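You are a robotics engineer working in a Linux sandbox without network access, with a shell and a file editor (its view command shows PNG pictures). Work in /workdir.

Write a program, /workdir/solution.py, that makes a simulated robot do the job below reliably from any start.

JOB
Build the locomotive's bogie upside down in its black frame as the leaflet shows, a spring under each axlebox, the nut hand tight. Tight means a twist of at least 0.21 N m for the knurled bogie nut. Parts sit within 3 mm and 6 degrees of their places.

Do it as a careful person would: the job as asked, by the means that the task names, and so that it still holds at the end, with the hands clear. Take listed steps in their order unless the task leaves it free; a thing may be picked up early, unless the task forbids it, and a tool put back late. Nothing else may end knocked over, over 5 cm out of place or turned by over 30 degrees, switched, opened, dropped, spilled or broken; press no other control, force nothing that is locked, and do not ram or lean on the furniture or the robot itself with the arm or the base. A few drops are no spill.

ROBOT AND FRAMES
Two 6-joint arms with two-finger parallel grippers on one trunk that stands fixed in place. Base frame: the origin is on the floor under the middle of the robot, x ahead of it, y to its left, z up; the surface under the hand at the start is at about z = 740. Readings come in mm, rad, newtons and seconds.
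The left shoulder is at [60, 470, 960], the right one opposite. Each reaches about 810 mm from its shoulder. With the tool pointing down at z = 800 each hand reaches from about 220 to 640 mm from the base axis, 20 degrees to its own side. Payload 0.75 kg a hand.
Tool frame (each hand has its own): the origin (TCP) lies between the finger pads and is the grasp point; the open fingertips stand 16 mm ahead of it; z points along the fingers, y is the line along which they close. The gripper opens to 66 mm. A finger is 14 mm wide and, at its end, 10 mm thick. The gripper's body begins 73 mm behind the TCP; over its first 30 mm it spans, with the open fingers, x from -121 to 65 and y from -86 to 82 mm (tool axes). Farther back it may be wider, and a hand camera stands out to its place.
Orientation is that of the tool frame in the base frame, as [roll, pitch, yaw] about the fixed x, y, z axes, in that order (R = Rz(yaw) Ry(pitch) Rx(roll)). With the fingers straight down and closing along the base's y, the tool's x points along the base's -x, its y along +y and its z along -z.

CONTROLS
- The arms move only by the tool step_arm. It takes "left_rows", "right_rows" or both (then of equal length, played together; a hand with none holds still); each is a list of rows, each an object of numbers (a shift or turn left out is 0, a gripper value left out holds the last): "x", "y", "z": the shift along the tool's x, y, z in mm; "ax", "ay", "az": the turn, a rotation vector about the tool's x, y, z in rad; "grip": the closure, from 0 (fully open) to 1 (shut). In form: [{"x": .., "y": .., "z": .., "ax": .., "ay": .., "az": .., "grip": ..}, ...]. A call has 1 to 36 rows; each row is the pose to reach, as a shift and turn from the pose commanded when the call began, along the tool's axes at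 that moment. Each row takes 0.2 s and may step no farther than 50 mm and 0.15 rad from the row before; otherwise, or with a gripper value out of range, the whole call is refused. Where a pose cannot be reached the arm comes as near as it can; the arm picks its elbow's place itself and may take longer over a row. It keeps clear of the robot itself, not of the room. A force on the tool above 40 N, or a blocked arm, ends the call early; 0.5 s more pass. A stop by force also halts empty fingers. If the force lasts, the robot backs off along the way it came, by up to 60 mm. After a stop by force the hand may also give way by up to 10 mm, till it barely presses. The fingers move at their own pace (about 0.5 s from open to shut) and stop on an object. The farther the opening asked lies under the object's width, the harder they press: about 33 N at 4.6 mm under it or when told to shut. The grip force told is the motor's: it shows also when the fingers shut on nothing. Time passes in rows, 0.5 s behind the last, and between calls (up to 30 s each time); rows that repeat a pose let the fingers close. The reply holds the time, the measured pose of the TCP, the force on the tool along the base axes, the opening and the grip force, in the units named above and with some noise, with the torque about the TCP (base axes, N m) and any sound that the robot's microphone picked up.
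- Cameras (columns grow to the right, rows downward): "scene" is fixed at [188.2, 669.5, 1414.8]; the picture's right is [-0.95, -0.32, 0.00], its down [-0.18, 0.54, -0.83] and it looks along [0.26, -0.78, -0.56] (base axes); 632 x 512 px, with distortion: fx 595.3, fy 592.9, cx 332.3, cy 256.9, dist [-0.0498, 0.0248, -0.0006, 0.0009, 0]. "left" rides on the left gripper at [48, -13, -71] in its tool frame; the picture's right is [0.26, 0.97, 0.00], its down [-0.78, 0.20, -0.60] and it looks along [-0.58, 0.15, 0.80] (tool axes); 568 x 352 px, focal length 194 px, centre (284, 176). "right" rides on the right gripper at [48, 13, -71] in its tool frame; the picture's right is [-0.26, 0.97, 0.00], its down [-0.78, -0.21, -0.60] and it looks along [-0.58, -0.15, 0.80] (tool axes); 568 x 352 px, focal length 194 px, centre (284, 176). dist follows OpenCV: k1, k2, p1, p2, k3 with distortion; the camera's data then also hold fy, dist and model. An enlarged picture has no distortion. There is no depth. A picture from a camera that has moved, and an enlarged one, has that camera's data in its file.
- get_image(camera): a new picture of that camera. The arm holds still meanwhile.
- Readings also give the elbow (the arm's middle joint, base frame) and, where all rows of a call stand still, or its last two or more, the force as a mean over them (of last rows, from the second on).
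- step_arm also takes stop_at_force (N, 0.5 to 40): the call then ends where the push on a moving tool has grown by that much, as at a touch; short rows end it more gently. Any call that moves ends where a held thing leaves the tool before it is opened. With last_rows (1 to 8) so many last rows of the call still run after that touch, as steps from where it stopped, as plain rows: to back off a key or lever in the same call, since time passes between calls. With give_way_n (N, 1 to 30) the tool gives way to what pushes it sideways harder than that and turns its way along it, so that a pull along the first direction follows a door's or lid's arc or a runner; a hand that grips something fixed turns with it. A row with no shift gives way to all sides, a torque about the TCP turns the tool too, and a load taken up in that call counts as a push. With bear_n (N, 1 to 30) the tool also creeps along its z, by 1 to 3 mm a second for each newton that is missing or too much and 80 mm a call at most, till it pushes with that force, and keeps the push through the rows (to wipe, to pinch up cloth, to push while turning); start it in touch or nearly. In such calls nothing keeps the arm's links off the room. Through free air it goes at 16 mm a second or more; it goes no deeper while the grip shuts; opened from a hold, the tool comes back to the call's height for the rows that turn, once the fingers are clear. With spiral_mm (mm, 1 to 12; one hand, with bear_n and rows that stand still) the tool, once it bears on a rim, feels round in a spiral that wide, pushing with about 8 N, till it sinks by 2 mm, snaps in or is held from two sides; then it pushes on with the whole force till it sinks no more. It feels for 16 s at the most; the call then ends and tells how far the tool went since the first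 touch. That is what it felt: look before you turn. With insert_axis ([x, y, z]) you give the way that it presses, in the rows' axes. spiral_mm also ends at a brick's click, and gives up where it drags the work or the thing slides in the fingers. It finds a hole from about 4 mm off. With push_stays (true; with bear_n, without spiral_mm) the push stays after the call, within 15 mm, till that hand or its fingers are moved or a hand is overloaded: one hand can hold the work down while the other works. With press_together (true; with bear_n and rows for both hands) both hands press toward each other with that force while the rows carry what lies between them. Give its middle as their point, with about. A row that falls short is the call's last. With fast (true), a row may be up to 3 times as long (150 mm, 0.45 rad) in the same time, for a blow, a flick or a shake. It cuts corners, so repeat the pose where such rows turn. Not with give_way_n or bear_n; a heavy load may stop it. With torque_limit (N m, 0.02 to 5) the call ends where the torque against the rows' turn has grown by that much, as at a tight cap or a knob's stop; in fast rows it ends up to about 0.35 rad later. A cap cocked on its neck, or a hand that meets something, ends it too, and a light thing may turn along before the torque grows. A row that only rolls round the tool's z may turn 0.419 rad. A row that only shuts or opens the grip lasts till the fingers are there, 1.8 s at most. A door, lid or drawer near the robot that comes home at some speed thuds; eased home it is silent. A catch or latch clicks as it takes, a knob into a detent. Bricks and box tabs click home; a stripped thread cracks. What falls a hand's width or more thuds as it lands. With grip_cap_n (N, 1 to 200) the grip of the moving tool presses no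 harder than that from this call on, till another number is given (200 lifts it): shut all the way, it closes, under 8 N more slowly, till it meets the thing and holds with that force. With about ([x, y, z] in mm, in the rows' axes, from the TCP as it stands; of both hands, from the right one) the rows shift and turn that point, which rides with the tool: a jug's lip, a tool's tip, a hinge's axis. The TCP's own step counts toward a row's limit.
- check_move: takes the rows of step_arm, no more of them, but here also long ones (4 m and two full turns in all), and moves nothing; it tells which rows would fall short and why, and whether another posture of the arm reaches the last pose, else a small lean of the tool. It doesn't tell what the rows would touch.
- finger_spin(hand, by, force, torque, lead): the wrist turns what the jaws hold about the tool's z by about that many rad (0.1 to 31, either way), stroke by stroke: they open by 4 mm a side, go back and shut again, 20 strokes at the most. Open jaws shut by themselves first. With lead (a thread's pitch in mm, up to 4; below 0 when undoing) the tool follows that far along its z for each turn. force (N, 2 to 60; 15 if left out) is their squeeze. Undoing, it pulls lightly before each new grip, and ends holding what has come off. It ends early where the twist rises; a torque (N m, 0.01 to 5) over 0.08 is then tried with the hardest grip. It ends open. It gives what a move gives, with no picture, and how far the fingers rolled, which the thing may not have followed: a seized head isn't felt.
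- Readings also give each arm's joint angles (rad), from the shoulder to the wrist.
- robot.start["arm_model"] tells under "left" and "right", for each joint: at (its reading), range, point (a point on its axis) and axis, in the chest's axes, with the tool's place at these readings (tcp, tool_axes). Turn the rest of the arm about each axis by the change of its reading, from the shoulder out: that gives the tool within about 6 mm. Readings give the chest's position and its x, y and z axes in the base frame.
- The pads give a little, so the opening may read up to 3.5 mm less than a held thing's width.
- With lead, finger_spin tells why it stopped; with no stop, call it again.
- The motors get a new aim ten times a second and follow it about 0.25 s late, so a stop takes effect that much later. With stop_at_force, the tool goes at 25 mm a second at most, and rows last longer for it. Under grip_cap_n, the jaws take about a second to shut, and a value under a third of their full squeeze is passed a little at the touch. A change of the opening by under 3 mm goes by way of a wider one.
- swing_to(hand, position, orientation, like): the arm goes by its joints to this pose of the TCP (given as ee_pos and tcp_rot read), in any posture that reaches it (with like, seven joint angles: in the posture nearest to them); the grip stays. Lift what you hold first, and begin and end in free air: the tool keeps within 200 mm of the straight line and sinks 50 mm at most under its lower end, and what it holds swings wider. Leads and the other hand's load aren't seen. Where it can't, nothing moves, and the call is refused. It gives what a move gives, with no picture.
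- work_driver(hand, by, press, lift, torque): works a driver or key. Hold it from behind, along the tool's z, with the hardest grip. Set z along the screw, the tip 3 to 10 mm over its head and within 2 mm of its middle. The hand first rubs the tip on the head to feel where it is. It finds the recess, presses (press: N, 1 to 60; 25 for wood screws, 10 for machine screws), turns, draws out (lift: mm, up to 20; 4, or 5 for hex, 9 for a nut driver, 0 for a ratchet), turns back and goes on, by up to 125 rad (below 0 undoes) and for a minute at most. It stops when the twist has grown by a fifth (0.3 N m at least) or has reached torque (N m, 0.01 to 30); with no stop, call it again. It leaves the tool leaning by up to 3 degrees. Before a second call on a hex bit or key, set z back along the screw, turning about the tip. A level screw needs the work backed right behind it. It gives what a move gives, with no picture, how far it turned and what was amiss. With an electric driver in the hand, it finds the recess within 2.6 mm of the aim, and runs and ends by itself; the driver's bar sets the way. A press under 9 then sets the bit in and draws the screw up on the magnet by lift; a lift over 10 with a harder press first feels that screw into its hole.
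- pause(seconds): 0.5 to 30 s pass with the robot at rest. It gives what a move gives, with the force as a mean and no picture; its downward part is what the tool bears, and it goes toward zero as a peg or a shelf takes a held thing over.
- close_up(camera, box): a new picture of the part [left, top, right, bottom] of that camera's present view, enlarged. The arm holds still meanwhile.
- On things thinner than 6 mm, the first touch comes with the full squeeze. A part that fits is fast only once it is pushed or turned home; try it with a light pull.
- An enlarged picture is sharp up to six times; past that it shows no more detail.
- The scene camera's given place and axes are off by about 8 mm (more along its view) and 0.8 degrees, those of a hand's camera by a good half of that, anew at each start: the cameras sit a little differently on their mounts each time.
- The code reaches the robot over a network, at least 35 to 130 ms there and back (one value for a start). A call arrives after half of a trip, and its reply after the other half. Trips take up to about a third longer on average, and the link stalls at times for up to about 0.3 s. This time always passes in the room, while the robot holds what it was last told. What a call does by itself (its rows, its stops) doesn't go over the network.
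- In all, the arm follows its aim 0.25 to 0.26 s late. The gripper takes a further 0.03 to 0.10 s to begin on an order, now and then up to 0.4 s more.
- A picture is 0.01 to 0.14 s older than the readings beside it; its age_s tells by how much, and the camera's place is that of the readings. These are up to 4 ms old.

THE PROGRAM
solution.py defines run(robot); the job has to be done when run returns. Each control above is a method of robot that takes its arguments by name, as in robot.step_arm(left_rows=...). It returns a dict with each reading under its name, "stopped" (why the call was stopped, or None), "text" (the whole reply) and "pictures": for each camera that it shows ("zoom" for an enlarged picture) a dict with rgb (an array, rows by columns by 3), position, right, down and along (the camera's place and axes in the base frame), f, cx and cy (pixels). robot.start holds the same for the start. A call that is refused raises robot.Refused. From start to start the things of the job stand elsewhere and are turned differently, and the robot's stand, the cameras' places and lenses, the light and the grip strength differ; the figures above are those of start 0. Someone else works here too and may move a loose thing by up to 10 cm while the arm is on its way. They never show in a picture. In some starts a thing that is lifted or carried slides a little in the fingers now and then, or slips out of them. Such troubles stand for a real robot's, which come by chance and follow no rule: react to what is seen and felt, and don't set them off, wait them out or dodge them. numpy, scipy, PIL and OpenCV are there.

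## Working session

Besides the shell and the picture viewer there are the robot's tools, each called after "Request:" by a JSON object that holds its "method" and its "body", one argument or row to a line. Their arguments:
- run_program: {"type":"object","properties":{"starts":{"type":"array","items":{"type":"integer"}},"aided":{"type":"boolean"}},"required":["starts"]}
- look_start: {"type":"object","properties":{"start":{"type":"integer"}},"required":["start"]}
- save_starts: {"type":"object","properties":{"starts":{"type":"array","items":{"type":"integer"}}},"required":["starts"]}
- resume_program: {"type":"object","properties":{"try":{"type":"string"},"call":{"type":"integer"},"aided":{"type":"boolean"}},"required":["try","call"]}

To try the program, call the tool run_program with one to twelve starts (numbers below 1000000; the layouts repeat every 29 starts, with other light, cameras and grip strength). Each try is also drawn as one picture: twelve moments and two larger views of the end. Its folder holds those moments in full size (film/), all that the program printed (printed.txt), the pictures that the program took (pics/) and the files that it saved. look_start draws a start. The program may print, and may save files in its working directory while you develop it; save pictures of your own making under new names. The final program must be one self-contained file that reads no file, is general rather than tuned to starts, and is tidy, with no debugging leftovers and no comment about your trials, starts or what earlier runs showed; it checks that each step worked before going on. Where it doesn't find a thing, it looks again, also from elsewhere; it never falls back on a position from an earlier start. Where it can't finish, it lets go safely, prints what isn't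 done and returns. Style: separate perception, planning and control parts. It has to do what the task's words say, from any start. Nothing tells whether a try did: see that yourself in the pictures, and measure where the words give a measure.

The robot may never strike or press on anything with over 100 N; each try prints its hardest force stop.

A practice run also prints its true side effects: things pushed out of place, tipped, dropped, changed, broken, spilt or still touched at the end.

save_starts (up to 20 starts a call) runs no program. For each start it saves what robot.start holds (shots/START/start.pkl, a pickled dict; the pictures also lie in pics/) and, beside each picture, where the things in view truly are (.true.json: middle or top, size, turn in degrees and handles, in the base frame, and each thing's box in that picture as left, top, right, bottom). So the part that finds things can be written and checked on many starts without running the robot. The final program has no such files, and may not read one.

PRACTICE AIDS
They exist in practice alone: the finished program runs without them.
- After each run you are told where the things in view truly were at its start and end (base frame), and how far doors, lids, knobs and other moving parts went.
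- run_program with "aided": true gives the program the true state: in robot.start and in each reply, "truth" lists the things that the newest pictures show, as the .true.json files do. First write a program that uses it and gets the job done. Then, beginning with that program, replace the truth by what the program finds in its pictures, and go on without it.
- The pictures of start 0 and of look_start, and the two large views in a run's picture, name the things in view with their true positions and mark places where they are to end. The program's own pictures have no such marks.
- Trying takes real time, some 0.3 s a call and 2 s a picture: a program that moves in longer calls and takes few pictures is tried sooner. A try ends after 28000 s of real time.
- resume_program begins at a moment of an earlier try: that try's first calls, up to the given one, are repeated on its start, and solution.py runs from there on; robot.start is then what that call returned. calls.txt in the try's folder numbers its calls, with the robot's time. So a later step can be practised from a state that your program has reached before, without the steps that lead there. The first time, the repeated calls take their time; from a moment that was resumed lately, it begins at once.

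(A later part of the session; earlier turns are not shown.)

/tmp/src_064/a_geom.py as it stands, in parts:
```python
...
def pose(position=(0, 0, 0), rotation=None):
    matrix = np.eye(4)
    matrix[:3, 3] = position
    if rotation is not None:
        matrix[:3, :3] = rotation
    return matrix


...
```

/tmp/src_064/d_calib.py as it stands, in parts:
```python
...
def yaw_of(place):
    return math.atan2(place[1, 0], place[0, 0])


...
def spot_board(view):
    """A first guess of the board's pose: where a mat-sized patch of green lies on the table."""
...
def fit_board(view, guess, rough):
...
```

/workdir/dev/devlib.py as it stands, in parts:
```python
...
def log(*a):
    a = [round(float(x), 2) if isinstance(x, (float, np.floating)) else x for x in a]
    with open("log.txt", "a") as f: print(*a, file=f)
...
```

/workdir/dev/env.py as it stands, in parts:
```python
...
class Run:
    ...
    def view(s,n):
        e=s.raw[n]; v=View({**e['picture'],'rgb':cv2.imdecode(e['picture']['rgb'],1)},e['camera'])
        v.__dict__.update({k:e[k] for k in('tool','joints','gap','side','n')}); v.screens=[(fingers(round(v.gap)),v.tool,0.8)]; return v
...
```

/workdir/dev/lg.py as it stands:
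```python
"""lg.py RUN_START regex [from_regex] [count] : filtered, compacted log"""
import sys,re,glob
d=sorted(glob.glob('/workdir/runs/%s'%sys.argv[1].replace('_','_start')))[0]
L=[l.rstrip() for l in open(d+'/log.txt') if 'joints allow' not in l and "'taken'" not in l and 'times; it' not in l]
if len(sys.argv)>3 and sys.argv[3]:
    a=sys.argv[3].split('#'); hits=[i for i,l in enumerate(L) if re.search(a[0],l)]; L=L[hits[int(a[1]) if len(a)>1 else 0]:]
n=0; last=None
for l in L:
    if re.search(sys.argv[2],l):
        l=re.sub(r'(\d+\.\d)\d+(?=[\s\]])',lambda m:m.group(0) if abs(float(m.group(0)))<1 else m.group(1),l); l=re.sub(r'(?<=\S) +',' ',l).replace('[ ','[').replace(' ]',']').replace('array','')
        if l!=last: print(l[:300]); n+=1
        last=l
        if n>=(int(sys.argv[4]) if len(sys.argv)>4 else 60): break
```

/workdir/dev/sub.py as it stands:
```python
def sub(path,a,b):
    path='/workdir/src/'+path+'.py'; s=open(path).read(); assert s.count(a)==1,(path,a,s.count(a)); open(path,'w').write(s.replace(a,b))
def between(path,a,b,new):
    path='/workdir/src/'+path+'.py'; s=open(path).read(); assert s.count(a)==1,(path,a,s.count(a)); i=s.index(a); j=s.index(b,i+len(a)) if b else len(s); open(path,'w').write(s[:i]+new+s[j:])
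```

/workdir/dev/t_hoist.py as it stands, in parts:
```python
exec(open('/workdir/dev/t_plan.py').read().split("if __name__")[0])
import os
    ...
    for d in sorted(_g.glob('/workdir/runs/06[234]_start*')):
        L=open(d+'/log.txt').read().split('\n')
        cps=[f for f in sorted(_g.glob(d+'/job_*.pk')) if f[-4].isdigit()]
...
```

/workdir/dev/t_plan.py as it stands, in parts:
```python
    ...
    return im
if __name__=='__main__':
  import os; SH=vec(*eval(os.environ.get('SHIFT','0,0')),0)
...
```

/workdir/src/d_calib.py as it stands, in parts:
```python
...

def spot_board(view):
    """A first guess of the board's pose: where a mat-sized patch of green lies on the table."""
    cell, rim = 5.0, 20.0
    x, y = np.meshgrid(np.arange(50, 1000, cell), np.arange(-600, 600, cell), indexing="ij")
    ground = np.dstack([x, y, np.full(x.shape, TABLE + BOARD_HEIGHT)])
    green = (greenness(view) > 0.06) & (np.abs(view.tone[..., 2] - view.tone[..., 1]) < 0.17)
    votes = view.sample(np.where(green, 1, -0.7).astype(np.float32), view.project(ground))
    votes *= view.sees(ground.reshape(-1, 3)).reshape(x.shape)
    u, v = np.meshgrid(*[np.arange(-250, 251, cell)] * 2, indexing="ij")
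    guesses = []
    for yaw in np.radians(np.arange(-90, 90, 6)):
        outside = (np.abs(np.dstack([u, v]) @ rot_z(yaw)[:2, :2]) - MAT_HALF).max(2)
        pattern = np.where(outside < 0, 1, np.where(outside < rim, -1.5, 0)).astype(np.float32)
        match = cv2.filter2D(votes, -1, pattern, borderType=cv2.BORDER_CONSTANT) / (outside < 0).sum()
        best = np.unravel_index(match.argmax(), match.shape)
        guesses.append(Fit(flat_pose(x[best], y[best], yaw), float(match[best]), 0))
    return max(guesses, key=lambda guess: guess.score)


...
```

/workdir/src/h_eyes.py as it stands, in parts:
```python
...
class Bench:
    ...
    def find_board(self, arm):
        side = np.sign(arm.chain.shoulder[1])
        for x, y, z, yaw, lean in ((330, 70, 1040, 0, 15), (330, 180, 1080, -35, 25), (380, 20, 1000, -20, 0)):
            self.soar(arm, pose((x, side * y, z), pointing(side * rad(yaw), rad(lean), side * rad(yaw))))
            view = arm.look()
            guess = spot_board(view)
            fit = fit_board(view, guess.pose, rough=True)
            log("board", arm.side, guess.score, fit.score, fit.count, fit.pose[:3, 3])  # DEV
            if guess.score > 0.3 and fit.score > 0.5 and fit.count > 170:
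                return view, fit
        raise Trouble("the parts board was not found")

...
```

```bash
cd /workdir; sed -n 330,570p src/f_task.py
```

```text
    def free_sites(self, arm, part, rest, away_from=(), ignoring=()):
        """Bare level places where the arm may leave the part, and their costs.

        The right hand has to reach them, unless the part is only taken away from some points.
        A wheel set is best left so that it would roll along the table and not toward its edge.
        """
        kind, room, spots = part.kind, self.stock.room(part, *ignoring), GRID[4::8, 4::8].reshape(-1, 2)
        reach = {a: np.linalg.norm(spots - a.chain.shoulder[:2], axis=1) for a in (arm, self.right)}
        costs = (np.maximum(reach[self.right] - 555, 0) / 50) ** 2
        costs = (np.minimum(costs, 5) if len(away_from) else costs) + (np.maximum(reach[arm] - 570, 0) / 90) ** 2
        costs += np.linalg.norm(spots - part.middle[:2], axis=1) / 500 + 30 / (at(room.ground.room, spots) + 1)
        costs += np.maximum(330 - np.minimum(np.linalg.norm(spots, axis=1), reach[arm]), 0) / 40
        costs += 5 * np.maximum(1 - np.linalg.norm(spots - self.stock.frame.middle[:2], axis=1) / (150 + kind.shape.radius), 0)
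        for point in away_from:
            costs += 8 * (np.linalg.norm(spots - point[:2], axis=1) < 70 + kind.shape.radius)
        usable = (costs < 12) & (room.ground.beyond_board(spots) < 340)
        spots, costs = np.c_[spots[usable], room.ground.level(spots[usable])], costs[usable]
        turns, under = np.array([rot_z(rad(yaw)) for yaw in range(0, 360, 15)]), underside(kind, rest)
        feet, rest_of_it = (spots[:, None, None] + under[which] @ turns.transpose(0, 2, 1) for which in (under[:, 2] < 12, under[:, 2] >= 12))
        free = at(room.free, feet).min(2) * (room.ground.level(feet) == spots[:, None, None, 2]).all(2)
        free *= (rest_of_it[..., 2] + 6 > np.maximum(at(room.skyline, rest_of_it), at(room.ground.canopy, rest_of_it) + FAR)).all(2)
        costs = costs[:, None] + np.where(free > 7, 12 / np.maximum(free, 1), np.inf)
        costs += self.ROLLING_COST * (kind is WHEEL_SET) * (turns @ stances(kind, rest)[0][:3, 2])[:, 1] ** 2
        sites, site_costs = [], []
        while len(sites) < 110 and np.isfinite(costs).any():
            best = costs.min(1).argmin()
            for yaw in np.flatnonzero(np.isfinite(costs[best])):
                sites.append(pose(spots[best], turns[yaw]))
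                site_costs.append(costs[best, yaw])
            costs[np.linalg.norm(spots - spots[best], axis=1) < 45] = np.inf
        return np.reshape(sites, (-1, 4, 4)), np.array(site_costs)

    def onto_table(self, part, start, rest, away_from=(), ignoring=(), askew=False, unlike=()):
        """For each arm that can, its best move of the part to a free place, where it is to lie in that rest
        and to head otherwise than after the moves that it is to be unlike."""
        for arm in (self.right, self.left):
            if norm(start[:2, 3] - arm.chain.shoulder[:2]) < 790:
                sites, costs = self.free_sites(arm, part, rest, away_from, ignoring)
                for other in unlike:
                    keep = np.abs(sites[:, :3, 0] @ other.site[:3, 0]) < math.cos(rad(25))
                    sites, costs = sites[keep], costs[keep]
                move = self.best_move(arm, part, start, rest, sites, costs, ignoring=ignoring, askew=askew)
                if move:
                    yield move

    def plan(self, part, seat, start=None, stops=2, ignoring=()):
        """The first move of the cheapest way into the seat with so many stops at most, and that way's cost."""
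        start = part.pose if start is None else start
        best = self.into_frame(part, start, seat, ignoring=ignoring)
        best, cost = (best, best.cost) if best else (None, np.inf)
        lies = part.kind.rest_of(start)[0]
        ways = [(0, 0, False, self.GOOD_COST)] * (stops > 0)
        if stops > 1:
            ways += [(rest, 1, False, self.POOR_COST) for rest in {lies, 1 if lies else 0}]
            ways += [(lies, 1, True, self.POOR_COST)] * lies_lengthwise(part.kind, start)
        for rest, more_stops, askew, good_enough in ways:
            tried = []
            for _ in range(3 if rest and part.kind in SMALL else 1):
                moves = list(self.onto_table(part, start, rest, (), ignoring, askew, tried)) if cost > good_enough else []
                for move in moves:
                    if move.cost + self.STOP_COST < cost:
                        onward = self.plan(part, seat, levelled(part.kind, move.goal), more_stops, ignoring)[1]
                        if move.cost + self.STOP_COST + onward < cost:
                            best, cost = move, move.cost + self.STOP_COST + onward
                if not moves:
                    break
                tried += moves
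        return best, cost

    def clearing(self, part, away_from):
        """The cheapest move of the part, as it lies, away from the points, or None.

        The right arm is preferred, since the places that both arms reach are few.
        """
        rest = part.kind.rest_of(part.pose)[0]
        moves = list(self.onto_table(part, part.pose, rest, away_from))
        if lies_lengthwise(part.kind, part.pose) and all(move.cost > self.POOR_COST / 2 for move in moves):
            moves += self.onto_table(part, part.pose, rest, away_from, askew=True)
        return min(moves, key=lambda move: move.cost + 3 * (move.arm is self.left), default=None)

    def gripping(self, part, askew=False):
        """A cheap way to take hold of the part, as a move that leads nowhere, or None."""
        kind, start, others, moves = part.kind, squared(part.kind, part.pose), self.stock.room(part), []
        room = others if kind is PARTS_BOARD else others.with_body(kind.shape, start)
        for arm in (self.right, self.left):
            if norm((part.middle - arm.chain.shoulder)[:2]) < 790:
                grasps, widths, costs = self.picks(arm, kind, start, others, askew)
                tried = np.argsort(costs)[np.unique(np.geomspace(1, len(costs), 200).astype(int)) - 1] if len(costs) else []
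                if len(tried):
                    more, openings = self.taking(arm, kind, start @ grasps[tried], widths[tried], room, others)
                    best = (costs[tried] + more).argmin()
                    moves.append(Move(arm, part, start, grasps[tried[best]], widths[tried[best]], (openings[best],) * 2,
                                      None, None, costs[tried[best]] + more[best]))
        return min((move for move in moves if np.isfinite(move.cost)), key=lambda move: move.cost, default=None)

    def difficulty(self, part, kind=FRAME, shift=0 * EX):
        """The cost of taking hold of the part in any way, supposing that no other loose part were
        there, and that the frame or the board lay elsewhere by the shift."""
        supposed, stock = copy.copy(self), Stock(copy.copy(self.stock.ground))
        stock.parts = [copy.copy(other) for other in self.stock.parts if other not in self.stock.loose()] + [copy.copy(part)]
        stock.relocate(kind, shifted(stock.frame.pose if kind is FRAME else stock.ground.board, shift))
        supposed.stock, supposed.mishaps = stock, [] if shift.any() else self.mishaps
        moves = [supposed.gripping(stock.parts[-1], askew) for askew in {False, lies_lengthwise(part.kind, part.pose)}]
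        return min((move.cost for move in moves if move), default=np.inf)

    def drags(self, thing):
        """The shifts that leave the frame or the board near its first place, each with the parts that are in its way."""
        stock, ground, is_board = self.stock, self.stock.ground, thing.kind is PARTS_BOARD
        standing = [part for part in stock.parts if part is not thing and not (ground.beyond_board(part.middle) < 0 if is_board else part.seat)]
        wheeled = any(part.kind is WHEEL_SET for part in stock.riders())
        half = BOARD_HALF if is_board else BOGIE_HALF if wheeled else FRAME.shape.high[:2]
        rim = skin_of((*-half, 6), (*half, 7), 5)
        rim = apply(thing.pose, rim[(np.abs(rim[:, :2]) > half - 1).any(1)])

        def gap(part, shift):
            if part.kind in SMALL and stock.in_frame(part):
                return thing.kind.shape.distance(apply(inverse(thing.pose) @ part.pose, part.kind.shape.vertices) - shift @ thing.pose[:3, :3]).min()
            return part.kind.shape.distance(apply(inverse(part.pose), rim + shift)).min()

        for shift in self.DRAGS:
            met = [part for part in standing if min(gap(part, shift * k / 5) for k in range(1, 6)) < min(gap(part, 0 * EX) - 0.5, 3)]
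            clear = is_board or ground.beyond_board(rim + shift).min() > min(ground.beyond_board(rim).min() - 0.5, 3)
            clear = clear and at(ground.open, rim + shift).sum() >= at(ground.open, rim).sum() and stock.frame not in met
            if clear and norm(self.dragged[thing.kind] + shift) < self.MOST_DRAG:
                yield shift, met

    def dragging(self, part):
        """A short drag of the frame or the board that makes the part much easier to take, or a move that
        clears the way for it; or None."""
        stock, best, in_the_way = self.stock, None, []
        things = [Part(PARTS_BOARD, Fit(stock.ground.board, 1.0, 0))]
        if stock.ground.beyond_board(part.middle) > 0:
            things = [thing for thing in [stock.frame] + things if stock.ground.float_of(*part.body) < 3
                      and thing.kind.shape.distance(apply(inverse(thing.pose), part.middle[None]))[0] < 45]
        wanted = min(self.difficulty(part) - 3, self.POOR_COST + 2) if things else 0
        for thing in things if wanted > 1.5 else ():
            start, move = thing.pose, self.gripping(thing)
            for shift, met in sorted(self.drags(thing), key=lambda drag: len(drag[1])) if move else ():
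                cost = 0.7 * len(met) + norm(shift) / 60
                if cost + 0.5 < wanted and part not in met and move.arm.chain.slack(shifted(move.pick, shift)) > 0:
                    cost += self.difficulty(part, thing.kind, shift)
                    log("  drag?", thing.kind.name, shift, len(met), cost)  # DEV
                    if cost < wanted:
                        best, wanted, in_the_way, move.goal = move, cost, met, shifted(start, shift)
        return next(filter(None, (self.clearing(other, [other.middle]) for other in in_the_way)), None) if in_the_way else best

    def unblocking(self, part, seat, worth):
        """A move that takes away a thing which keeps the part from a way cheaper than worth, or None."""
        near = [other for other in self.stock.loose() if other is not part]
        wanted, cost = self.plan(part, seat, ignoring=near) if near else (None, np.inf)
        if not cost < worth:
            return None
        gap = {other: min(norm(other.middle - place[:3, 3]) for place in (wanted.start, wanted.goal)) for other in near}
        near = sorted((other for other in near if gap[other] < 240), key=lambda other: gap[other] - other.kind.shape.radius)
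        for other in near[::-1]:
            rest = [thing for thing in near if thing is not other]
            move, its_cost = self.plan(part, seat, ignoring=rest)
            if its_cost < cost + 2:
                near, wanted = rest, move
        taking, leaving = ([backed(tool, distance)[:3, 3] for distance in (0, 120)] for tool in (wanted.pick, wanted.goal @ wanted.grasp))
        moves = (self.clearing(other, taking + (leaving if for_good else [other.middle])) for for_good in (True, False) for other in near)
        return next(filter(None, moves), None)

    def making_room(self, seat):
        """A move that takes away a part astray in the frame, or one that the wheels would shut in; or None."""
        frame = self.stock.frame
        for part in self.stock.loose():
            points = np.abs(apply(inverse(frame.pose) @ part.pose, part.kind.shape.vertices)[:, :2])
            under_wheels = seat.kind is WHEEL_SET and (points - BOGIE_HALF).max(1).min() < (20 if part.kind in SMALL else 4)
            astray = self.stock.in_frame(part)
            move = self.clearing(part, [frame.middle]) if under_wheels or astray else None
            if (under_wheels or astray) and (not move or move.cost > self.POOR_COST):
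                move = self.dragging(part) or move
            if astray and not move:
                move = self.undoing(part)
            if move:
                return move
        return None

    def undoing(self, part):
        """A move that takes off the topmost of the fitted parts which shut in this one, or None."""
        if any(other.kind in LARGE and self.stock.in_frame(other) for other in self.stock.loose()):
            return None
        for kind, reach in ((WASHER, 200), (KEEP_PLATE, 200), (WHEEL_SET, 90), (AXLEBOX, 30)):
            covers = [other for other in self.stock.of(kind) if other.seat and norm((other.middle - part.middle)[:2]) < reach]
            if covers:
                return self.clearing(min(covers, key=lambda other: norm(other.middle - part.middle)), [self.stock.frame.middle])
        return None

    def next_move(self, seat):
        """The move that best furthers the filling of the seat, or None."""
        move, ways = self.making_room(seat), []
        if move:
            return move
        parts = [part for part in self.stock.loose() if part.kind is seat.kind]
        for part in sorted(parts, key=lambda part: norm(part.middle - self.right.chain.shoulder) + 100 * part.misses):
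            move, cost = self.plan(part, seat)
            if cost < self.POOR_COST:
                return move
            ways.append((cost, part, move))
        ways.sort(key=lambda way: way[0])
        moves = itertools.chain((self.unblocking(part, seat, cost - 5) for cost, part, _ in ways),
                                (self.dragging(part) for _, part, _ in ways), (move for _, _, move in ways),
                                (self.clearing(part, [part.middle]) for _, part, _ in ways))
        return next(filter(None, moves), None)

    def pressing(self, part):
        """The pose of the shut right hand with its tips on the middle of a wheel set's axle, or None."""
        arm, top = self.right, part.middle + 6.5 * EZ
        tools = np.array([backed(pose(top, pointing(rad(yaw), rad(lean), arm.chain.bearing(top))), TIP)
                          for yaw in range(0, 360, 15) for lean in (0, 10, 20, 30)])
        clear = self.stock.room().clearance(raised(tools, 8), np.zeros(len(tools)))
        costs = posture_cost(arm.chain, tools) + posture_cost(arm.chain, raised(tools, 35)) + crowding(clear, 1.0)
        costs += np.abs(tools[:, :3, 1] @ part.pose[:3, 2])
        return tools[costs.argmin()] if np.isfinite(costs.min()) else None

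    def adapt(self, move):
        """Keep the move's grasp for the part as now seen; tells whether that is still a good one."""
        part = move.part
        start = aligned(part.kind, part.pose, move.start)
        change, move.start = difference(start, move.start), start
        if norm(change[:3]) > 25 or norm(change[3:]) > rad(25):
            return False
        others = self.stock.room(part)
        room, pick, widths = others.with_body(part.kind.shape, start), move.pick[None], vec(move.width)
        cost, opening = self.taking(move.arm, part.kind, pick, widths, room, others)
        move.opening, height = opening[0], room.height(pick, opening)[0]
        log("  adapt", change * np.r_[1, 1, 1, 57, 57, 57], cost, height)  # DEV
        return cost[0] < max(6.0, move.cost + 2) and height > -0.5 and move.arm.chain.slack(move.pick) > 0

    def setting_aside(self, held):
        """A move that puts what the hand holds on a free place, or else back where it lay."""
        part = held.part
        for rest in range(len(part.kind.rests)):
            move = self.best_move(held.arm, part, held.start, rest, *self.free_sites(held.arm, part, rest), held=held)
            if move:
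                return move
        held.goal, held.release, held.seat = held.start, held.opening, None
        return held
```

```bash
cd /workdir; cp -r src /tmp/src_067; cat > /tmp/e.py <<'E'
exec(open('dev/sub.py').read())
sub('d_calib','''def spot_board(view):
    """A first guess of the board's pose: where a mat-sized patch of green lies on the table."""''','''def spot_board(view, yaws):
    """A first guess of the board's pose: where a mat-sized patch of green, turned by one of the angles, lies on the table."""''')
sub('d_calib','''    for yaw in np.radians(np.arange(-90, 90, 6)):
''','''    for yaw in yaws:
''')
sub('h_eyes','''        side = np.sign(arm.chain.shoulder[1])
        for x, y, z''','''        """A view and a fit of the board. Until its heading is known, it is tried both lengthwise and crosswise."""
        side, known = np.sign(arm.chain.shoulder[1]), self.calibration.things.get("board")
        headings = np.radians(np.arange(-45, 135, 6)).reshape(2, -1) if known is None else [known[2] + np.radians((-6, 0, 6))]
        for x, y, z''')
sub('h_eyes','''            guess = spot_board(view)
            fit = fit_board(view, guess.pose, rough=True)
            log("board", arm.side, guess.score, fit.score, fit.count, fit.pose[:3, 3])  # DEV
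            if guess.score > 0.3 and fit.score > 0.5 and fit.count > 170:
                return view, fit
''','''            guesses = [guess for guess in (spot_board(view, yaws) for yaws in headings) if guess.score > 0.3]
            fits = [fit_board(view, guess.pose, rough=True) for guess in guesses]
            fit = max((fit for fit in fits if fit.count > 170), key=lambda fit: fit.score, default=None)
            log("board", arm.side, [(round(g.score, 2), round(f.score, 2), f.count, f.pose[:3, 3]) for g, f in zip(guesses, fits)])  # DEV
            if fit and fit.score > 0.5:
                return view, fit
''')
E
python3 /tmp/e.py; cat > /tmp/a.py <<'E'
exec(open('/workdir/dev/t_plan.py').read().split("if __name__")[0])
import sys,re
for d in sorted(_g.glob('/workdir/runs/06[2-7]_*'))[int(sys.argv[1])::2]:
    L=open(d+'/log.txt').read().split('\n')
    ns=[int(L[i-1].split()[1]) for i,l in enumerate(L) if l.startswith('board ')]
    if not ns: continue
    R=Run(os.path.basename(d).replace('_start','_')); out=[]
    for n in ns:
        v=R.view(n)
        for yaws in np.radians(np.arange(-45,135,6)).reshape(2,-1):
            g=spot_board(v,yaws); f=fit_board(v,g.pose,True); out.append('%.2f %.2f %3d %4.0f'%(g.score,f.score,f.count,np.degrees(yaw_of(f.pose))))
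        out.append('||')
    print(os.path.basename(d),' | '.join(out),flush=True)
E
(python3 /tmp/a.py 0 > /tmp/o0 2>&1 &  python3 /tmp/a.py 1 > /tmp/o1 2>&1; wait); cat /tmp/o0 /tmp/o1
```

```text
062_start58 0.59 0.70 258    0 | 0.45 0.51 242   92 | || | 0.61 0.75 250    2 | 0.44 0.15 254  129 | ||
062_start60 0.73 0.75 357   -3 | 0.47 0.60 408   89 | || | 0.55 0.75 287   -0 | 0.44 0.15 188  127 | ||
062_start62 0.56 0.86 255    2 | 0.42 0.16 223   45 | || | 0.54 0.85 243   -2 | 0.48 0.70 218   88 | ||
062_start64 0.53 0.76 265    4 | 0.40 0.61 246   94 | || | 0.56 0.83 229    0 | 0.42 0.15 247  122 | ||
062_start66 0.77 0.78 360   -1 | 0.48 0.22 278  128 | || | 0.68 0.87 296    2 | 0.53 0.12 295   45 | ||
063_start68 0.80 0.74 349    1 | 0.56 0.20 316  124 | || | 0.70 0.78 278    2 | 0.50 0.17 258  131 | ||
063_start70 0.65 0.73 257    4 | 0.49 0.18 265   60 | || | 0.53 0.69 246   -1 | 0.38 0.18 204  122 | ||
063_start72 0.74 0.73 349   -1 | 0.49 0.22 284  132 | || | 0.65 0.83 289    5 | 0.48 0.16 285   45 | ||
063_start74 0.77 0.79 327    5 | 0.54 0.14 267  126 | || | 0.73 0.90 269    3 | 0.50 0.15 247  128 | ||
063_start76 0.70 0.81 333   -0 | 0.48 0.13 269   44 | || | 0.62 0.81 289   -0 | 0.46 0.12 265   45 | ||
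064_start72 0.73 0.74 349   -1 | 0.48 0.21 263  129 | || | 0.65 0.82 289    5 | 0.47 0.15 300   42 | ||
064_start78 0.71 0.65 316   -6 | 0.52 0.17 260  129 | || | 0.61 0.73 256    2 | 0.46 0.18 202  130 | ||
064_start80 0.70 0.81 339    2 | 0.43 0.16 342  128 | || | 0.59 0.85 338    1 | 0.48 0.64 385   87 | ||
064_start82 0.61 0.69 289   -0 | 0.47 0.18 231  127 | || | 0.70 0.78 307   -2 | 0.49 0.15 268  129 | ||
064_start84 0.76 0.81 302    1 | 0.53 0.60 273   91 | || | 0.62 0.83 253    3 | 0.45 0.14 181  130 | ||
064_start86 0.64 0.80 344    1 | 0.45 0.18 269  126 | || | 0.63 0.81 284    1 | 0.48 0.16 222  126 | ||
067_start88 0.65 0.77 346   -1 | 0.42 0.22 299  125 | || | 0.51 0.77 269   -4 | 0.41 0.11 229  129 | ||
067_start90 0.61 0.72 282   -2 | 0.48 0.19 274   64 | || | 0.46 0.62 260   -0 | 0.36 0.55 216   92 | ||
067_start92 0.59 0.76 264   -2 | 0.45 0.61 227   88 | || | 0.64 0.82 257   -1 | 0.47 0.16 249  122 | ||
067_start94 0.77 0.78 352    3 | 0.53 0.18 278   40 | || | 0.70 0.86 266   -3 | 0.51 0.13 308   45 | ||
067_start96 0.67 0.85 343   -0 | 0.40 0.17 252  127 | || | 0.72 0.87 341    2 | 0.44 0.12 347   44 | ||
062_start59 0.72 0.79 340   -1 | 0.46 0.20 267  131 | || | 0.60 0.83 282   -4 | 0.47 0.16 236  129 | ||
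062_start61 0.62 0.70 274   -2 | 0.47 0.59 244   87 | || | 0.47 0.63 256    0 | 0.37 0.19 229  123 | ||
062_start63 0.57 0.77 265   -3 | 0.44 0.62 231   87 | || | 0.59 0.79 248   -1 | 0.44 0.16 240  122 | ||
062_start65 0.81 0.79 348    3 | 0.54 0.14 292   43 | || | 0.62 0.87 264   -3 | 0.46 0.16 282  128 | ||
062_start67 0.64 0.85 342   -0 | 0.38 0.17 255  126 | || | 0.72 0.89 340    2 | 0.43 0.63 318   96 | ||
063_start69 0.65 0.76 336    1 | 0.45 0.18 262  127 | || | 0.66 0.87 296   -2 | 0.48 0.15 288  131 | ||
063_start71 0.65 0.79 351    1 | 0.41 0.19 352  121 | || | 0.65 0.85 319    4 | 0.37 0.65 316   93 | ||
063_start73 0.69 0.79 363   -4 | 0.45 0.17 346   46 | || | 0.77 0.89 332   -1 | 0.50 0.17 311   46 | ||
063_start75 0.54 0.75 266    0 | 0.39 0.21 240  128 | || | 0.63 0.76 279    3 | 0.44 0.15 241  131 | ||
063_start77 0.72 0.83 297   -0 | 0.54 0.61 273   90 | || | 0.57 0.84 229    2 | 0.41 0.15 230  124 | ||
064_start74 0.77 0.78 330    5 | 0.54 0.15 274  127 | || | 0.73 0.89 270    3 | 0.50 0.15 247  128 | ||
064_start79 0.69 0.77 293   -1 | 0.54 0.51 292   92 | || | 0.56 0.79 233   -3 | 0.42 0.12 190  132 | ||
064_start81 0.73 0.80 354   -1 | 0.51 0.18 274  128 | || | 0.67 0.88 290   -1 | 0.50 0.09 247  133 | ||
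064_start83 0.47 0.79 259   -0 | 0.40 0.67 215   90 | || | 0.55 0.85 222   -5 | 0.42 0.13 186  130 | ||
064_start85 0.60 0.84 331    0 | 0.41 0.58 310   86 | || | 0.67 0.84 360    1 | 0.40 0.19 327   50 | ||
Traceback (most recent call last):
  File "/tmp/a.py", line 4, in <module>
    L=open(d+'/log.txt').read().split('\n')
      ~~~~^^^^^^^^^^^^^^
FileNotFoundError: [Errno 2] No such file or directory: '/workdir/runs/065_start82/log.txt'
```

```bash
cd /workdir; ls runs/067_start90; python3 dev/lg.py 067_90 'PLAN|TROUBLE|LOST|DEAD|grip|sight|adapt|stock|spot|board' 'PLAN.*left' 40 | cut -c1-260
```

```text
calls.txt
film
film.png
fits.pks
job_0079.pk
job_0107.pk
job_0141.pk
job_0171.pk
lags.pks
log.txt
pics
printed.txt
solution.py
views00.pks
views01.pks
PLAN spring left table [582.0 85.4 747.] [384. -16. 757.] cost 5.8 lean [29.9 30.] 11.7 16.3 20.7 [6.5 -0. 13.] t 150.4 cpu 56.1
  sight 0.68 True [583.6 84.9 747.0] [1.5 -0.45 0.01]
  adapt [1.5 -0.45 0.01 0.07 -0.05 0.] [1.9] 4.16
  grip 1.9 0.0 11.7 [1.6 -2.4 2.4 -1.6 -1.4 -0.68]
  board 0.95 130 [0.19 -0.01 0.01 0. -0. -0.01]
PLAN spring left table [583.6 84.9 747.0] [384. -16. 757.] cost 3.8 lean [30.0 30.] 11.7 16.3 20.7 [-6.5 0. 14.] t 363.1 cpu 57.9
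  sight 0.04 True [581.1 93.2 747.] [-2.4 8.2 -0.01]
  sight 0.02 True [578.1 89.2 747.] [-5.4 4.3 -0.01]
LOST spring [583.6 84.9 747.0]
  spot spring [647.9 14.6 754.] 0.82 [648.4 14.2 747.]
stock [('keep plate', ([478.26, -100.81, 764.0]), 0.86), ('wheel set', ([499.57, 13.92, 791.3]), 0.61), ('wheel set', ([560.88, -239.26, 779.]), 0.66), ('washer', ([340.88, -96.16, 759.9]), 0.91), ('nut', ([382.12, -166.96, 759.]), 0.9), ('axlebox', ([478.52, 
DEAD END spring
  spot spring [642.1 11.9 754.] 0.79 [647.1 14.4 747.]
stock [('keep plate', ([478.26, -100.81, 764.0]), 0.86), ('wheel set', ([499.57, 13.92, 791.3]), 0.61), ('wheel set', ([560.88, -239.26, 779.]), 0.66), ('washer', ([340.88, -96.16, 759.9]), 0.91), ('nut', ([382.12, -166.96, 759.]), 0.9), ('axlebox', ([478.52, 
DEAD END spring
  spot spring [642.2 12.0 754.] 0.79 [647.3 14.5 747.]
stock [('keep plate', ([478.26, -100.81, 764.0]), 0.86), ('wheel set', ([499.57, 13.92, 791.3]), 0.61), ('wheel set', ([560.88, -239.26, 779.]), 0.66), ('washer', ([340.88, -96.16, 759.9]), 0.91), ('nut', ([382.12, -166.96, 759.]), 0.9), ('axlebox', ([478.52, 
DEAD END spring
```

```bash
cd /workdir; python3 dev/lg.py 067_90 '.' 'PLAN.*left' 45 | cut -c1-200; sed -n '171,200p' runs/067_start90/calls.txt | cut -c1-150; grep -i -A14 "true\|truly" runs/067_start90/printed.txt | head -40 | cut -c1-200
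```

```text
PLAN spring left table [582.0 85.4 747.] [384. -16. 757.] cost 5.8 lean [29.9 30.] 11.7 16.3 20.7 [6.5 -0. 13.] t 150.4 cpu 56.1
      rows 199 left 2 [317.7 471.6 1022.0] 27.8
      rows 200 right 22 [320.5 -468.9 1018.1] 30.8
      rows 201 left 30 [572.9 79.4 815.7] 27.8
    view 75 f 939
  sight 0.68 True [583.6 84.9 747.0] [1.5 -0.45 0.01]
  adapt [1.5 -0.45 0.01 0.07 -0.05 0.] [1.9] 4.16
      rows 203 left 2 [572.1 79.1 813.8] 19.9
      rows 204 left 6 [575.9 85.5 770.2] 19.9
      rows 205 left 2 [584.5 83.0 767.9] 19.9
    ease [6.8 -0.37 -5.] [-1.7 2.1 -6.4] [-6.7, 7.1, 5.4] 0
      rows 206 left 2 [583.4 85.9 763.4] 19.9
    ease [-1.7 2.1 -5.] [-0.68 -0.7 -1.9] [-14.6, 13.2, 5.5] 0
      rows 207 left 2 [583.5 85.3 763.4] 19.9
    ease [-0.68 -0.7 -1.9] [-0.8 -0.18 -1.8] [-10.4, 9.2, 6.9] 1
      rows 208 left 2 [583.6 84.4 763.5] 19.9
    ease [-0.8 -0.18 -1.8] [-0.9 0.8 -1.9] [-3.0, 3.9, 5.7] 2
      rows 209 left 2 [584.4 82.7 764.] 0.0
  grip 1.9 0.0 11.7 [1.6 -2.4 2.4 -1.6 -1.4 -0.68]
      rows 210 left 2 [584.2 83.7 763.7] 19.7
      rows 211 left 4 [575.8 85.2 775.8] 19.7
      rows 212 left 26 [432.6 39.3 977.9] 19.7
    view 76 f 194
  board 0.95 130 [0.19 -0.01 0.01 0. -0. -0.01]
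PLAN spring left table [583.6 84.9 747.0] [384. -16. 757.] cost 3.8 lean [30.0 30.] 11.7 16.3 20.7 [-6.5 0. 14.] t 363.1 cpu 57.9
      rows 214 left 2 [432.7 39.1 978.9] 27.9
      rows 215 left 36 [551.2 73.9 865.7] 27.9
      rows 216 left 15 [576.0 85.0 808.6] 27.9
    view 77 f 1023
  sight 0.04 True [581.1 93.2 747.] [-2.4 8.2 -0.01]
      rows 218 left 22 [555.7 96.0 828.3] 27.9
    view 78 f 767
  sight 0.02 True [578.1 89.2 747.] [-5.4 4.3 -0.01]
LOST spring [583.6 84.9 747.0]
      rows 220 left 23 [496.6 91.6 940.6] 27.9
      rows 221 left 2 [497.3 92.1 941.2] 14.0
    view 79 f 453
    view 80 f 1166
  spot spring [647.9 14.6 754.] 0.82 [648.4 14.2 747.]
stock [('keep plate', ([478.26, -100.81, 764.0]), 0.86), ('wheel set', ([499.57, 13.92, 791.3]), 0.61), ('wheel set', ([560.88, -239.26, 779.]), 0.66), ('washer', ([340.88, -96.16, 759.9]), 0.91), ('n
DEAD END spring
      rows 224 left 36 [319.6 471.7 1013.7] 14.0
      rows 225 right 21 [348.6 -60.1 991.8] 30.8
      rows 226 right 2 [347.8 -58.8 991.6] 13.6
    view 81 f 465
171 264.7 s close_up
172 274.1 s step_arm
173 281.9 s step_arm
174 284.9 s step_arm
175 284.9 s close_up
176 286.4 s step_arm
177 288.7 s step_arm
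178 289.6 s step_arm
179 290.6 s step_arm
180 291.5 s step_arm
181 292.7 s step_arm
182 293.6 s step_arm
183 294.7 s step_arm
184 295.6 s step_arm
185 296.6 s step_arm
186 302.0 s step_arm
187 309.6 s step_arm
188 311.9 s step_arm
189 314.9 s step_arm
190 317.3 s step_arm
191 319.4 s step_arm
192 323.4 s step_arm
193 323.5 s close_up
194 327.0 s step_arm
195 327.9 s step_arm
196 328.9 s step_arm
197 330.9 s step_arm
198 332.4 s step_arm
199 334.6 s step_arm
200 339.6 s step_arm
```

View /workdir/runs/067_start90/film.png

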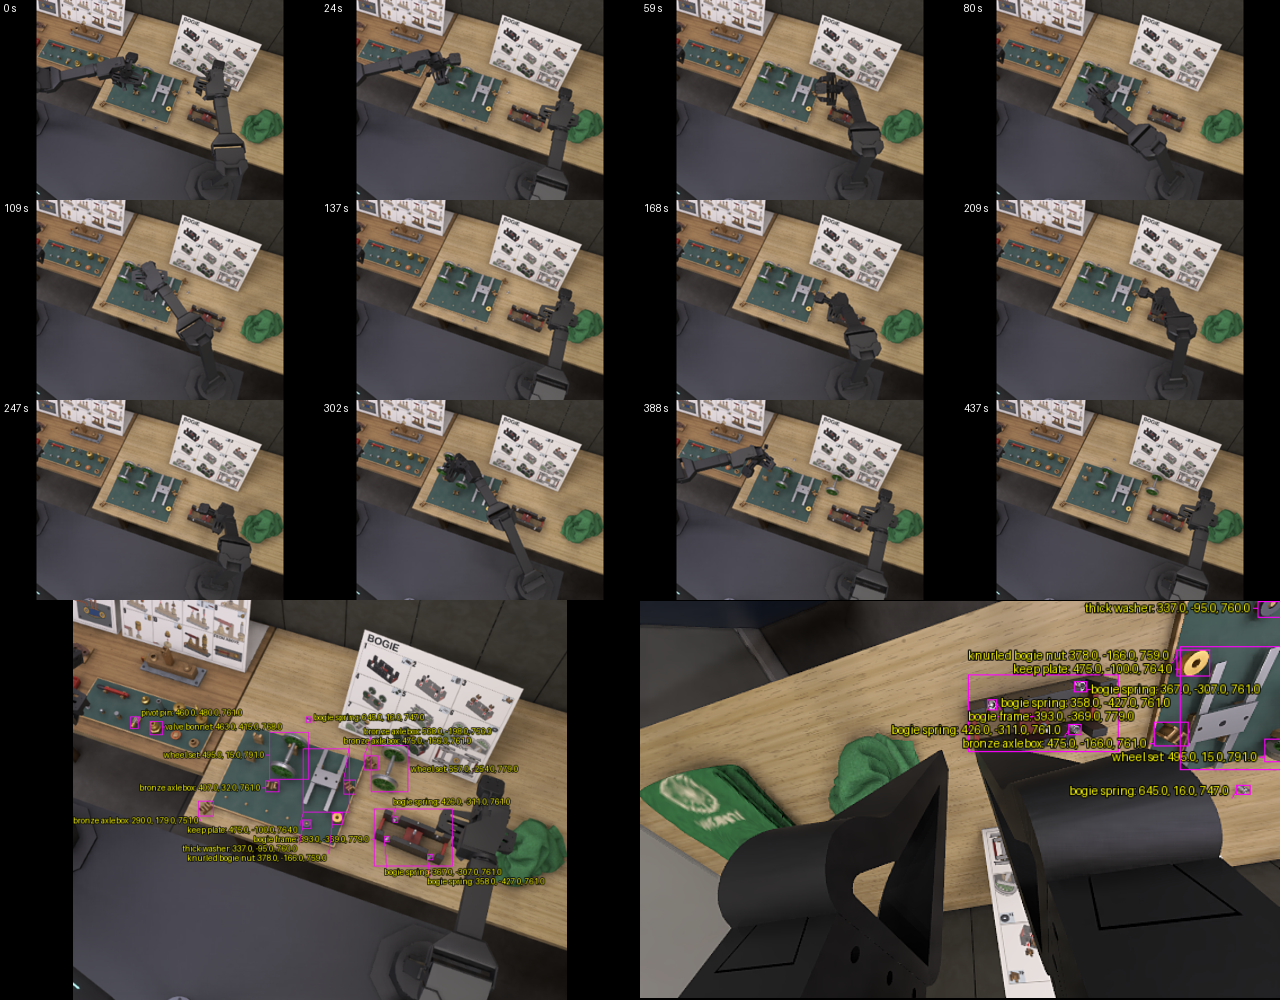

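```bash
cd /workdir; cat src/e_kin.py; sed -n 1,125p src/f_room.py
```

```text
# ======================================================================================
# Planning: the arm's kinematics
# ======================================================================================

UPPER_ARM, FOREARM, HAND, OPENING = vec(60.0, 0.0, 300.0), 300.0, 199.7, 66.0
CRANK = math.atan2(UPPER_ARM[0], UPPER_ARM[2])
JOINT_LOW = vec(-2.9, -1.55, 0.50, -2.4, 0.28, -2.9)
JOINT_HIGH = vec(2.9, 1.19, 2.75, 2.4, 2.12, 2.9)
LINK_WEIGHTS, SHOULDER_LIFT = (19.8, 10.9, 3.3), 10.3


def pointing(yaw=0.0, lean=0.0, bearing=0.0):
    """Tool axes with the fingers down, turned by yaw, their tips swung out by lean toward bearing."""
    return turn(lean * vec(math.sin(bearing), -math.cos(bearing), 0)) @ rot_z(yaw) @ np.diag([-1.0, 1.0, -1.0])


class Chain:
    """The six joints of one arm, from the shoulder out."""

    def __init__(self, shoulder):
        self.shoulder = np.asarray(shoulder, float)

    def tool(self, q):
        upper = rot_z(q[0]) @ rot_y(q[1])
        fore = upper @ rot_y(q[2])
        hand = fore @ rot_z(q[3]) @ rot_y(q[4]) @ rot_z(q[5])
        return pose(self.shoulder + upper @ UPPER_ARM + FOREARM * fore[:, 2] + HAND * hand[:, 2], hand)

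    def rates(self, q):
        """How the tool's position changes with each joint, as [axis, joint]."""
        here = self.tool(q)[:3, 3]
        return np.array([self.tool(q + 1e-4 * axis)[:3, 3] - here for axis in np.eye(6)]).T / 1e-4

    def joints(self, tools):
        """The elbow-up joint angles for one tool pose or a stack of them."""
        x, y, z = np.moveaxis(tools[..., :3, 3] - HAND * tools[..., :3, 2] - self.shoulder, -1, 0)
        upper = norm(UPPER_ARM)
        bend = np.arccos(np.clip((x * x + y * y + z * z - upper ** 2 - FOREARM ** 2) / (2 * upper * FOREARM), -1, 1))
        waist = np.arctan2(y, x)
        rise = np.arctan2(np.hypot(x, y), z) - np.arctan2(FOREARM * np.sin(bend), upper + FOREARM * np.cos(bend))
        cw, sw, cp, sp = np.cos(waist), np.sin(waist), np.cos(rise + bend), np.sin(rise + bend)
        fore = np.stack([np.stack(axis, -1) for axis in ((cw * cp, sw * cp, -sp), (-sw, cw, 0 * sw),
                                                         (cw * sp, sw * sp, cp))], -2)
        m = fore @ tools[..., :3, :3]
        return np.stack([waist, rise - CRANK, bend + CRANK, np.arctan2(m[..., 1, 2], m[..., 0, 2]),
                         np.arccos(np.clip(m[..., 2, 2], -1, 1)), np.arctan2(m[..., 2, 1], -m[..., 2, 0])], -1)

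    def slack(self, tools):
        """How far the joints stay from their limits (below zero: out of reach)."""
        q = self.joints(tools)
        return np.minimum(q - JOINT_LOW, JOINT_HIGH - q).min(-1)

    def bearing(self, point):
        return math.atan2(point[1] - self.shoulder[1], point[0] - self.shoulder[0])

    def within_reach(self, tool):
        """The pose drawn in toward the shoulder as far as the elbow needs."""
        inward = -rot_z(self.bearing(tool[:3, 3]))[:, 0]
        for _ in range(60):
            if self.joints(tool)[2] > JOINT_LOW[2]:
                break
            tool = shifted(tool, 2 * inward)
        return tool

    def sweep(self, a, b):
        """Tool poses from a to b with all joints turning evenly, never sagging under the line."""
        qa, qb = self.joints(a), self.joints(b)
        count = 1 + int(max(norm(b[:3, 3] - a[:3, 3]) / 12, np.abs(qb - qa).max() / 0.06))
        tools = []
        for share in np.arange(1, count + 1) / count:
            tool = self.tool(qa + share * (qb - qa))
            level = shifted(tool, EZ * (a[2, 3] + share * (b[2, 3] - a[2, 3]) - tool[2, 3]))
            tools.append(level if self.slack(level) > -0.05 else tool)
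        return tools


def leverage(q):
    """How much a stretched elbow magnifies the joints' friction in the force that is read."""
    return 1 / np.sin(np.clip(q[..., 2] - CRANK, 0.2, HALF / 2))


def levers(q):
    """How far the upper arm, the forearm and the hand each reach out from the shoulder's axis."""
    pitch, swivel, bend = q[..., 1] + q[..., 2], q[..., 3], q[..., 4]
    return (norm(UPPER_ARM) * np.sin(q[..., 1] + CRANK), FOREARM * np.sin(pitch),
            HAND * (np.cos(bend) * np.sin(pitch) + np.sin(bend) * np.cos(swivel) * np.cos(pitch)))


def false_force(q, weight):
    """The force (N) that friction may show in a slow move through free air."""
    return 3 + (4.5 + 0.45 * weight + 0.027 * sum(levers(q)[1:])) * leverage(q)


def overload(q, weight):
    """By how much (N m) the arm and its load weigh more than the shoulder lifts with ease."""
    return sum((share + weight) * lever for share, lever in zip(LINK_WEIGHTS, levers(q))) / 1000 - SHOULDER_LIFT


def line(a, b, step=6.0, swing_step=0.05):
    """Poses along the straight way from a to b."""
    way = difference(b, a)
    count = 1 + int(max(norm(way[:3]) / step, norm(way[3:]) / swing_step))
    return [nudged(a, way * k / count) for k in range(1, count + 1)]

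# ======================================================================================
# Planning: room for the hand
# ======================================================================================

FAR, PLATFORM_FRONT, PLATFORM_TOP = 10.0, 174.0, 865.0
HAND_BOXES = [((-120, -28, -150), (-56, 28, -92)), ((-56, -14, -140), (-30, 14, -116)), ((26, -24, -102), (67, 24, -72)),
              ((-29, -84, -115), (29, 84, -74)), ((-40, -40, -215), (32, 40, -115))]


def skin_of(low, high, spacing):
    """Points all over the faces of a box."""
    axes = [np.linspace(a, b, 2 + int((b - a) / spacing)) for a, b in zip(low, high)]
    points = np.stack(np.meshgrid(*axes), -1).reshape(-1, 3)
    return points[(np.isclose(points, low) | np.isclose(points, high)).any(1)]


def hand_skin():
    """Points on the shut hand; for each, the way it goes as the hand opens and the extra room it needs."""
    pad = [skin_of((-7, 0, z), (7, 10, z), 4.9) for z in (16, 12, 8, 3, -3, -9, -16, -24, -34)]
    pad = [ring[(np.abs(ring[:, 0]) > 6) | (np.abs(ring[:, 1] - 5) > 4)] for ring in pad]
    blade = [skin_of((x0, y0, z), (x1, y1, z), 16) for z, x0, x1, y0, y1 in (
        (-8, -10, 13.5, 2.4, 12.6), (-16, -12.7, 15, 3.2, 16.3), (-24, -15.6, 16.7, 4, 19.9), (-32, -18.5, 18.2, 4.9, 23.5),
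        (-40, -21.3, 19.8, 5.7, 27), (-50, -25, 28, 6.5, 32), (-62, -27, 24, 6.5, 32))]
    groups = [(np.vstack(points) * (1, side, 1), side, room) for points, room in ((pad, 0), (blade, -1)) for side in (1, -1)]
    for low, high in HAND_BOXES:
        fine, coarse = skin_of(low, high, 14), skin_of(low, high, 26)
        groups.append((np.vstack([fine[fine[:, 2] > -80], coarse[(coarse[:, 2] <= -80) & (coarse[:, 2] > low[2])]]), 0, 3))
    return tuple(np.concatenate(column) for column in zip(*[
        (points, np.full(len(points), side), np.full(len(points), room)) for points, side, room in groups]))


SKIN, SKIN_SIDE, SKIN_ROOM = hand_skin()
FINGER_SKIN, BODY_SKIN = np.flatnonzero(SKIN_SIDE), np.flatnonzero(SKIN_SIDE == 0)
PAD_EDGES = (SKIN_ROOM == 0) & (np.abs(SKIN[:, 0]) > 6) & (np.abs(np.abs(SKIN[:, 1]) - 5) > 4)
PAD_CORNERS = np.flatnonzero(PAD_EDGES & np.isin(SKIN[:, 2], (TIP, 3, -16)))
OUTERMOST = np.r_[np.flatnonzero(PAD_EDGES & (SKIN[:, 2] == TIP)), BODY_SKIN[ConvexHull(SKIN[BODY_SKIN]).vertices]]


def hand_points(tools, gaps, which=slice(None)):
    """The skin of the hand at each of the poses and openings, as [pose, point, axis]."""
    spread_by = (tools[:, :3, 1] * np.reshape(gaps, (-1, 1)) / 2)[:, None] * SKIN_SIDE[which, None]
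    return SKIN[which] @ tools[:, :3, :3].transpose(0, 2, 1) + tools[:, None, :3, 3] + spread_by


def platform_gap(tools):
    """How far the hand stays ahead of the robot's platform or above it."""
    x, z = (tools[..., axis, :3] @ SKIN[OUTERMOST].T + tools[..., axis, 3:] for axis in (0, 2))
    return np.maximum(x - PLATFORM_FRONT, z - PLATFORM_TOP).min(-1)


@functools.lru_cache(maxsize=None)
def field_of(shape):
    """The distances from the shape, up to FAR, on a grid: its corner, its cell and its values."""
    cell, low = 0.75 if shape.radius < 30 else 1.5, shape.low - FAR
    values = np.full(((shape.high + FAR - low) / cell).astype(int) + 3, FAR, np.float32)
    for hull, planes in zip(shape.hulls, shape.planes):
        block = tuple(slice(int(a / cell), int(b / cell) + 2) for a, b in zip(hull.min(0) - shape.low, hull.max(0) + FAR - low))
        x, y, z = (axis * cell + corner for axis, corner in zip(np.ogrid[block], low))
        height = functools.reduce(np.maximum, (a * x + b * y + c * z + d for a, b, c, d in planes))
        values[block] = np.minimum(values[block], height)
    return low, cell, values


def raised(tools, height):
    tools = np.array(tools)
    tools[..., 2, 3] += height
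    return tools


def backed(tools, distance):
    return tools @ pose(-distance * EZ)


class Load:
    """A part in the hand: its pose and its corners, in the tool's axes."""

    def __init__(self, kind, grasp):
        self.kind, self.pose = kind, inverse(grasp)
        self.points = apply(self.pose, kind.shape.vertices)


class Room:
    """The ground and the bodies (shape, pose) that the hand has to keep clear of."""

    TRAVEL_MARGIN, TRAVEL_SLOPE, TRAVEL_FLOOR = 16.0, 0.7, TABLE + 100
    TUCKING_COST = vec(1.5, 0, 0, 0.3, 0.3, 0.15)

    def __init__(self, ground, bodies):
        self.ground, self.bodies = ground, [(FIXTURES, ground.board)] + bodies

    def with_body(self, shape, place):
        return Room(self.ground, self.bodies[1:] + [(shape, place)])

    def distances(self, points):
        """Each point's distance from the bodies, the board's sides and the clutter, up to FAR."""
        gaps = np.minimum(points[:, 2] - at(self.ground.canopy, points), FAR)
        low = np.flatnonzero(points[:, 2] < TABLE + BOARD_HEIGHT)
        gaps[low] = np.minimum(gaps[low], self.ground.beyond_board(points[low]))
        low = np.flatnonzero(points[:, 2] < at(self.skyline, points))
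        x, y, z = points[low].T
        for shape, place in self.bodies:
            box = apply(place, shape.box_corners)
            (x0, y0, _), (x1, y1, z1) = box.min(0) - FAR, box.max(0) + FAR
            near = low[(x > x0) & (x < x1) & (y > y0) & (y < y1) & (z < z1)]
            if len(near):
                corner, cell, values = field_of(shape)
                cells = (apply(inverse(place), points[near]) - corner) / cell
                gaps[near] = np.minimum(gaps[near], map_coordinates(values, cells.T, order=1, cval=FAR))
        return gaps

    def clearance(self, tools, gaps, which=slice(None)):
        """How far the hand stays from everything but the ground under it, for each pose and opening."""
        if len(tools) > 1 and len(tools) * len(SKIN_ROOM[which]) > 100000:
            halves = zip(np.array_split(tools, 2), np.array_split(gaps, 2))
            return np.concatenate([self.clearance(*half, which) for half in halves])
        points = hand_points(tools, gaps, which)
        return (self.distances(points.reshape(-1, 3)).reshape(points.shape[:2]) - SKIN_ROOM[which]).min(1)

    def height(self, tools, gaps):
        """How high the hand stands over the table or the board."""
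        points = hand_points(tools, gaps, OUTERMOST)
        return (points[..., 2] - self.ground.level(points) - SKIN_ROOM[OUTERMOST]).min(1)
```

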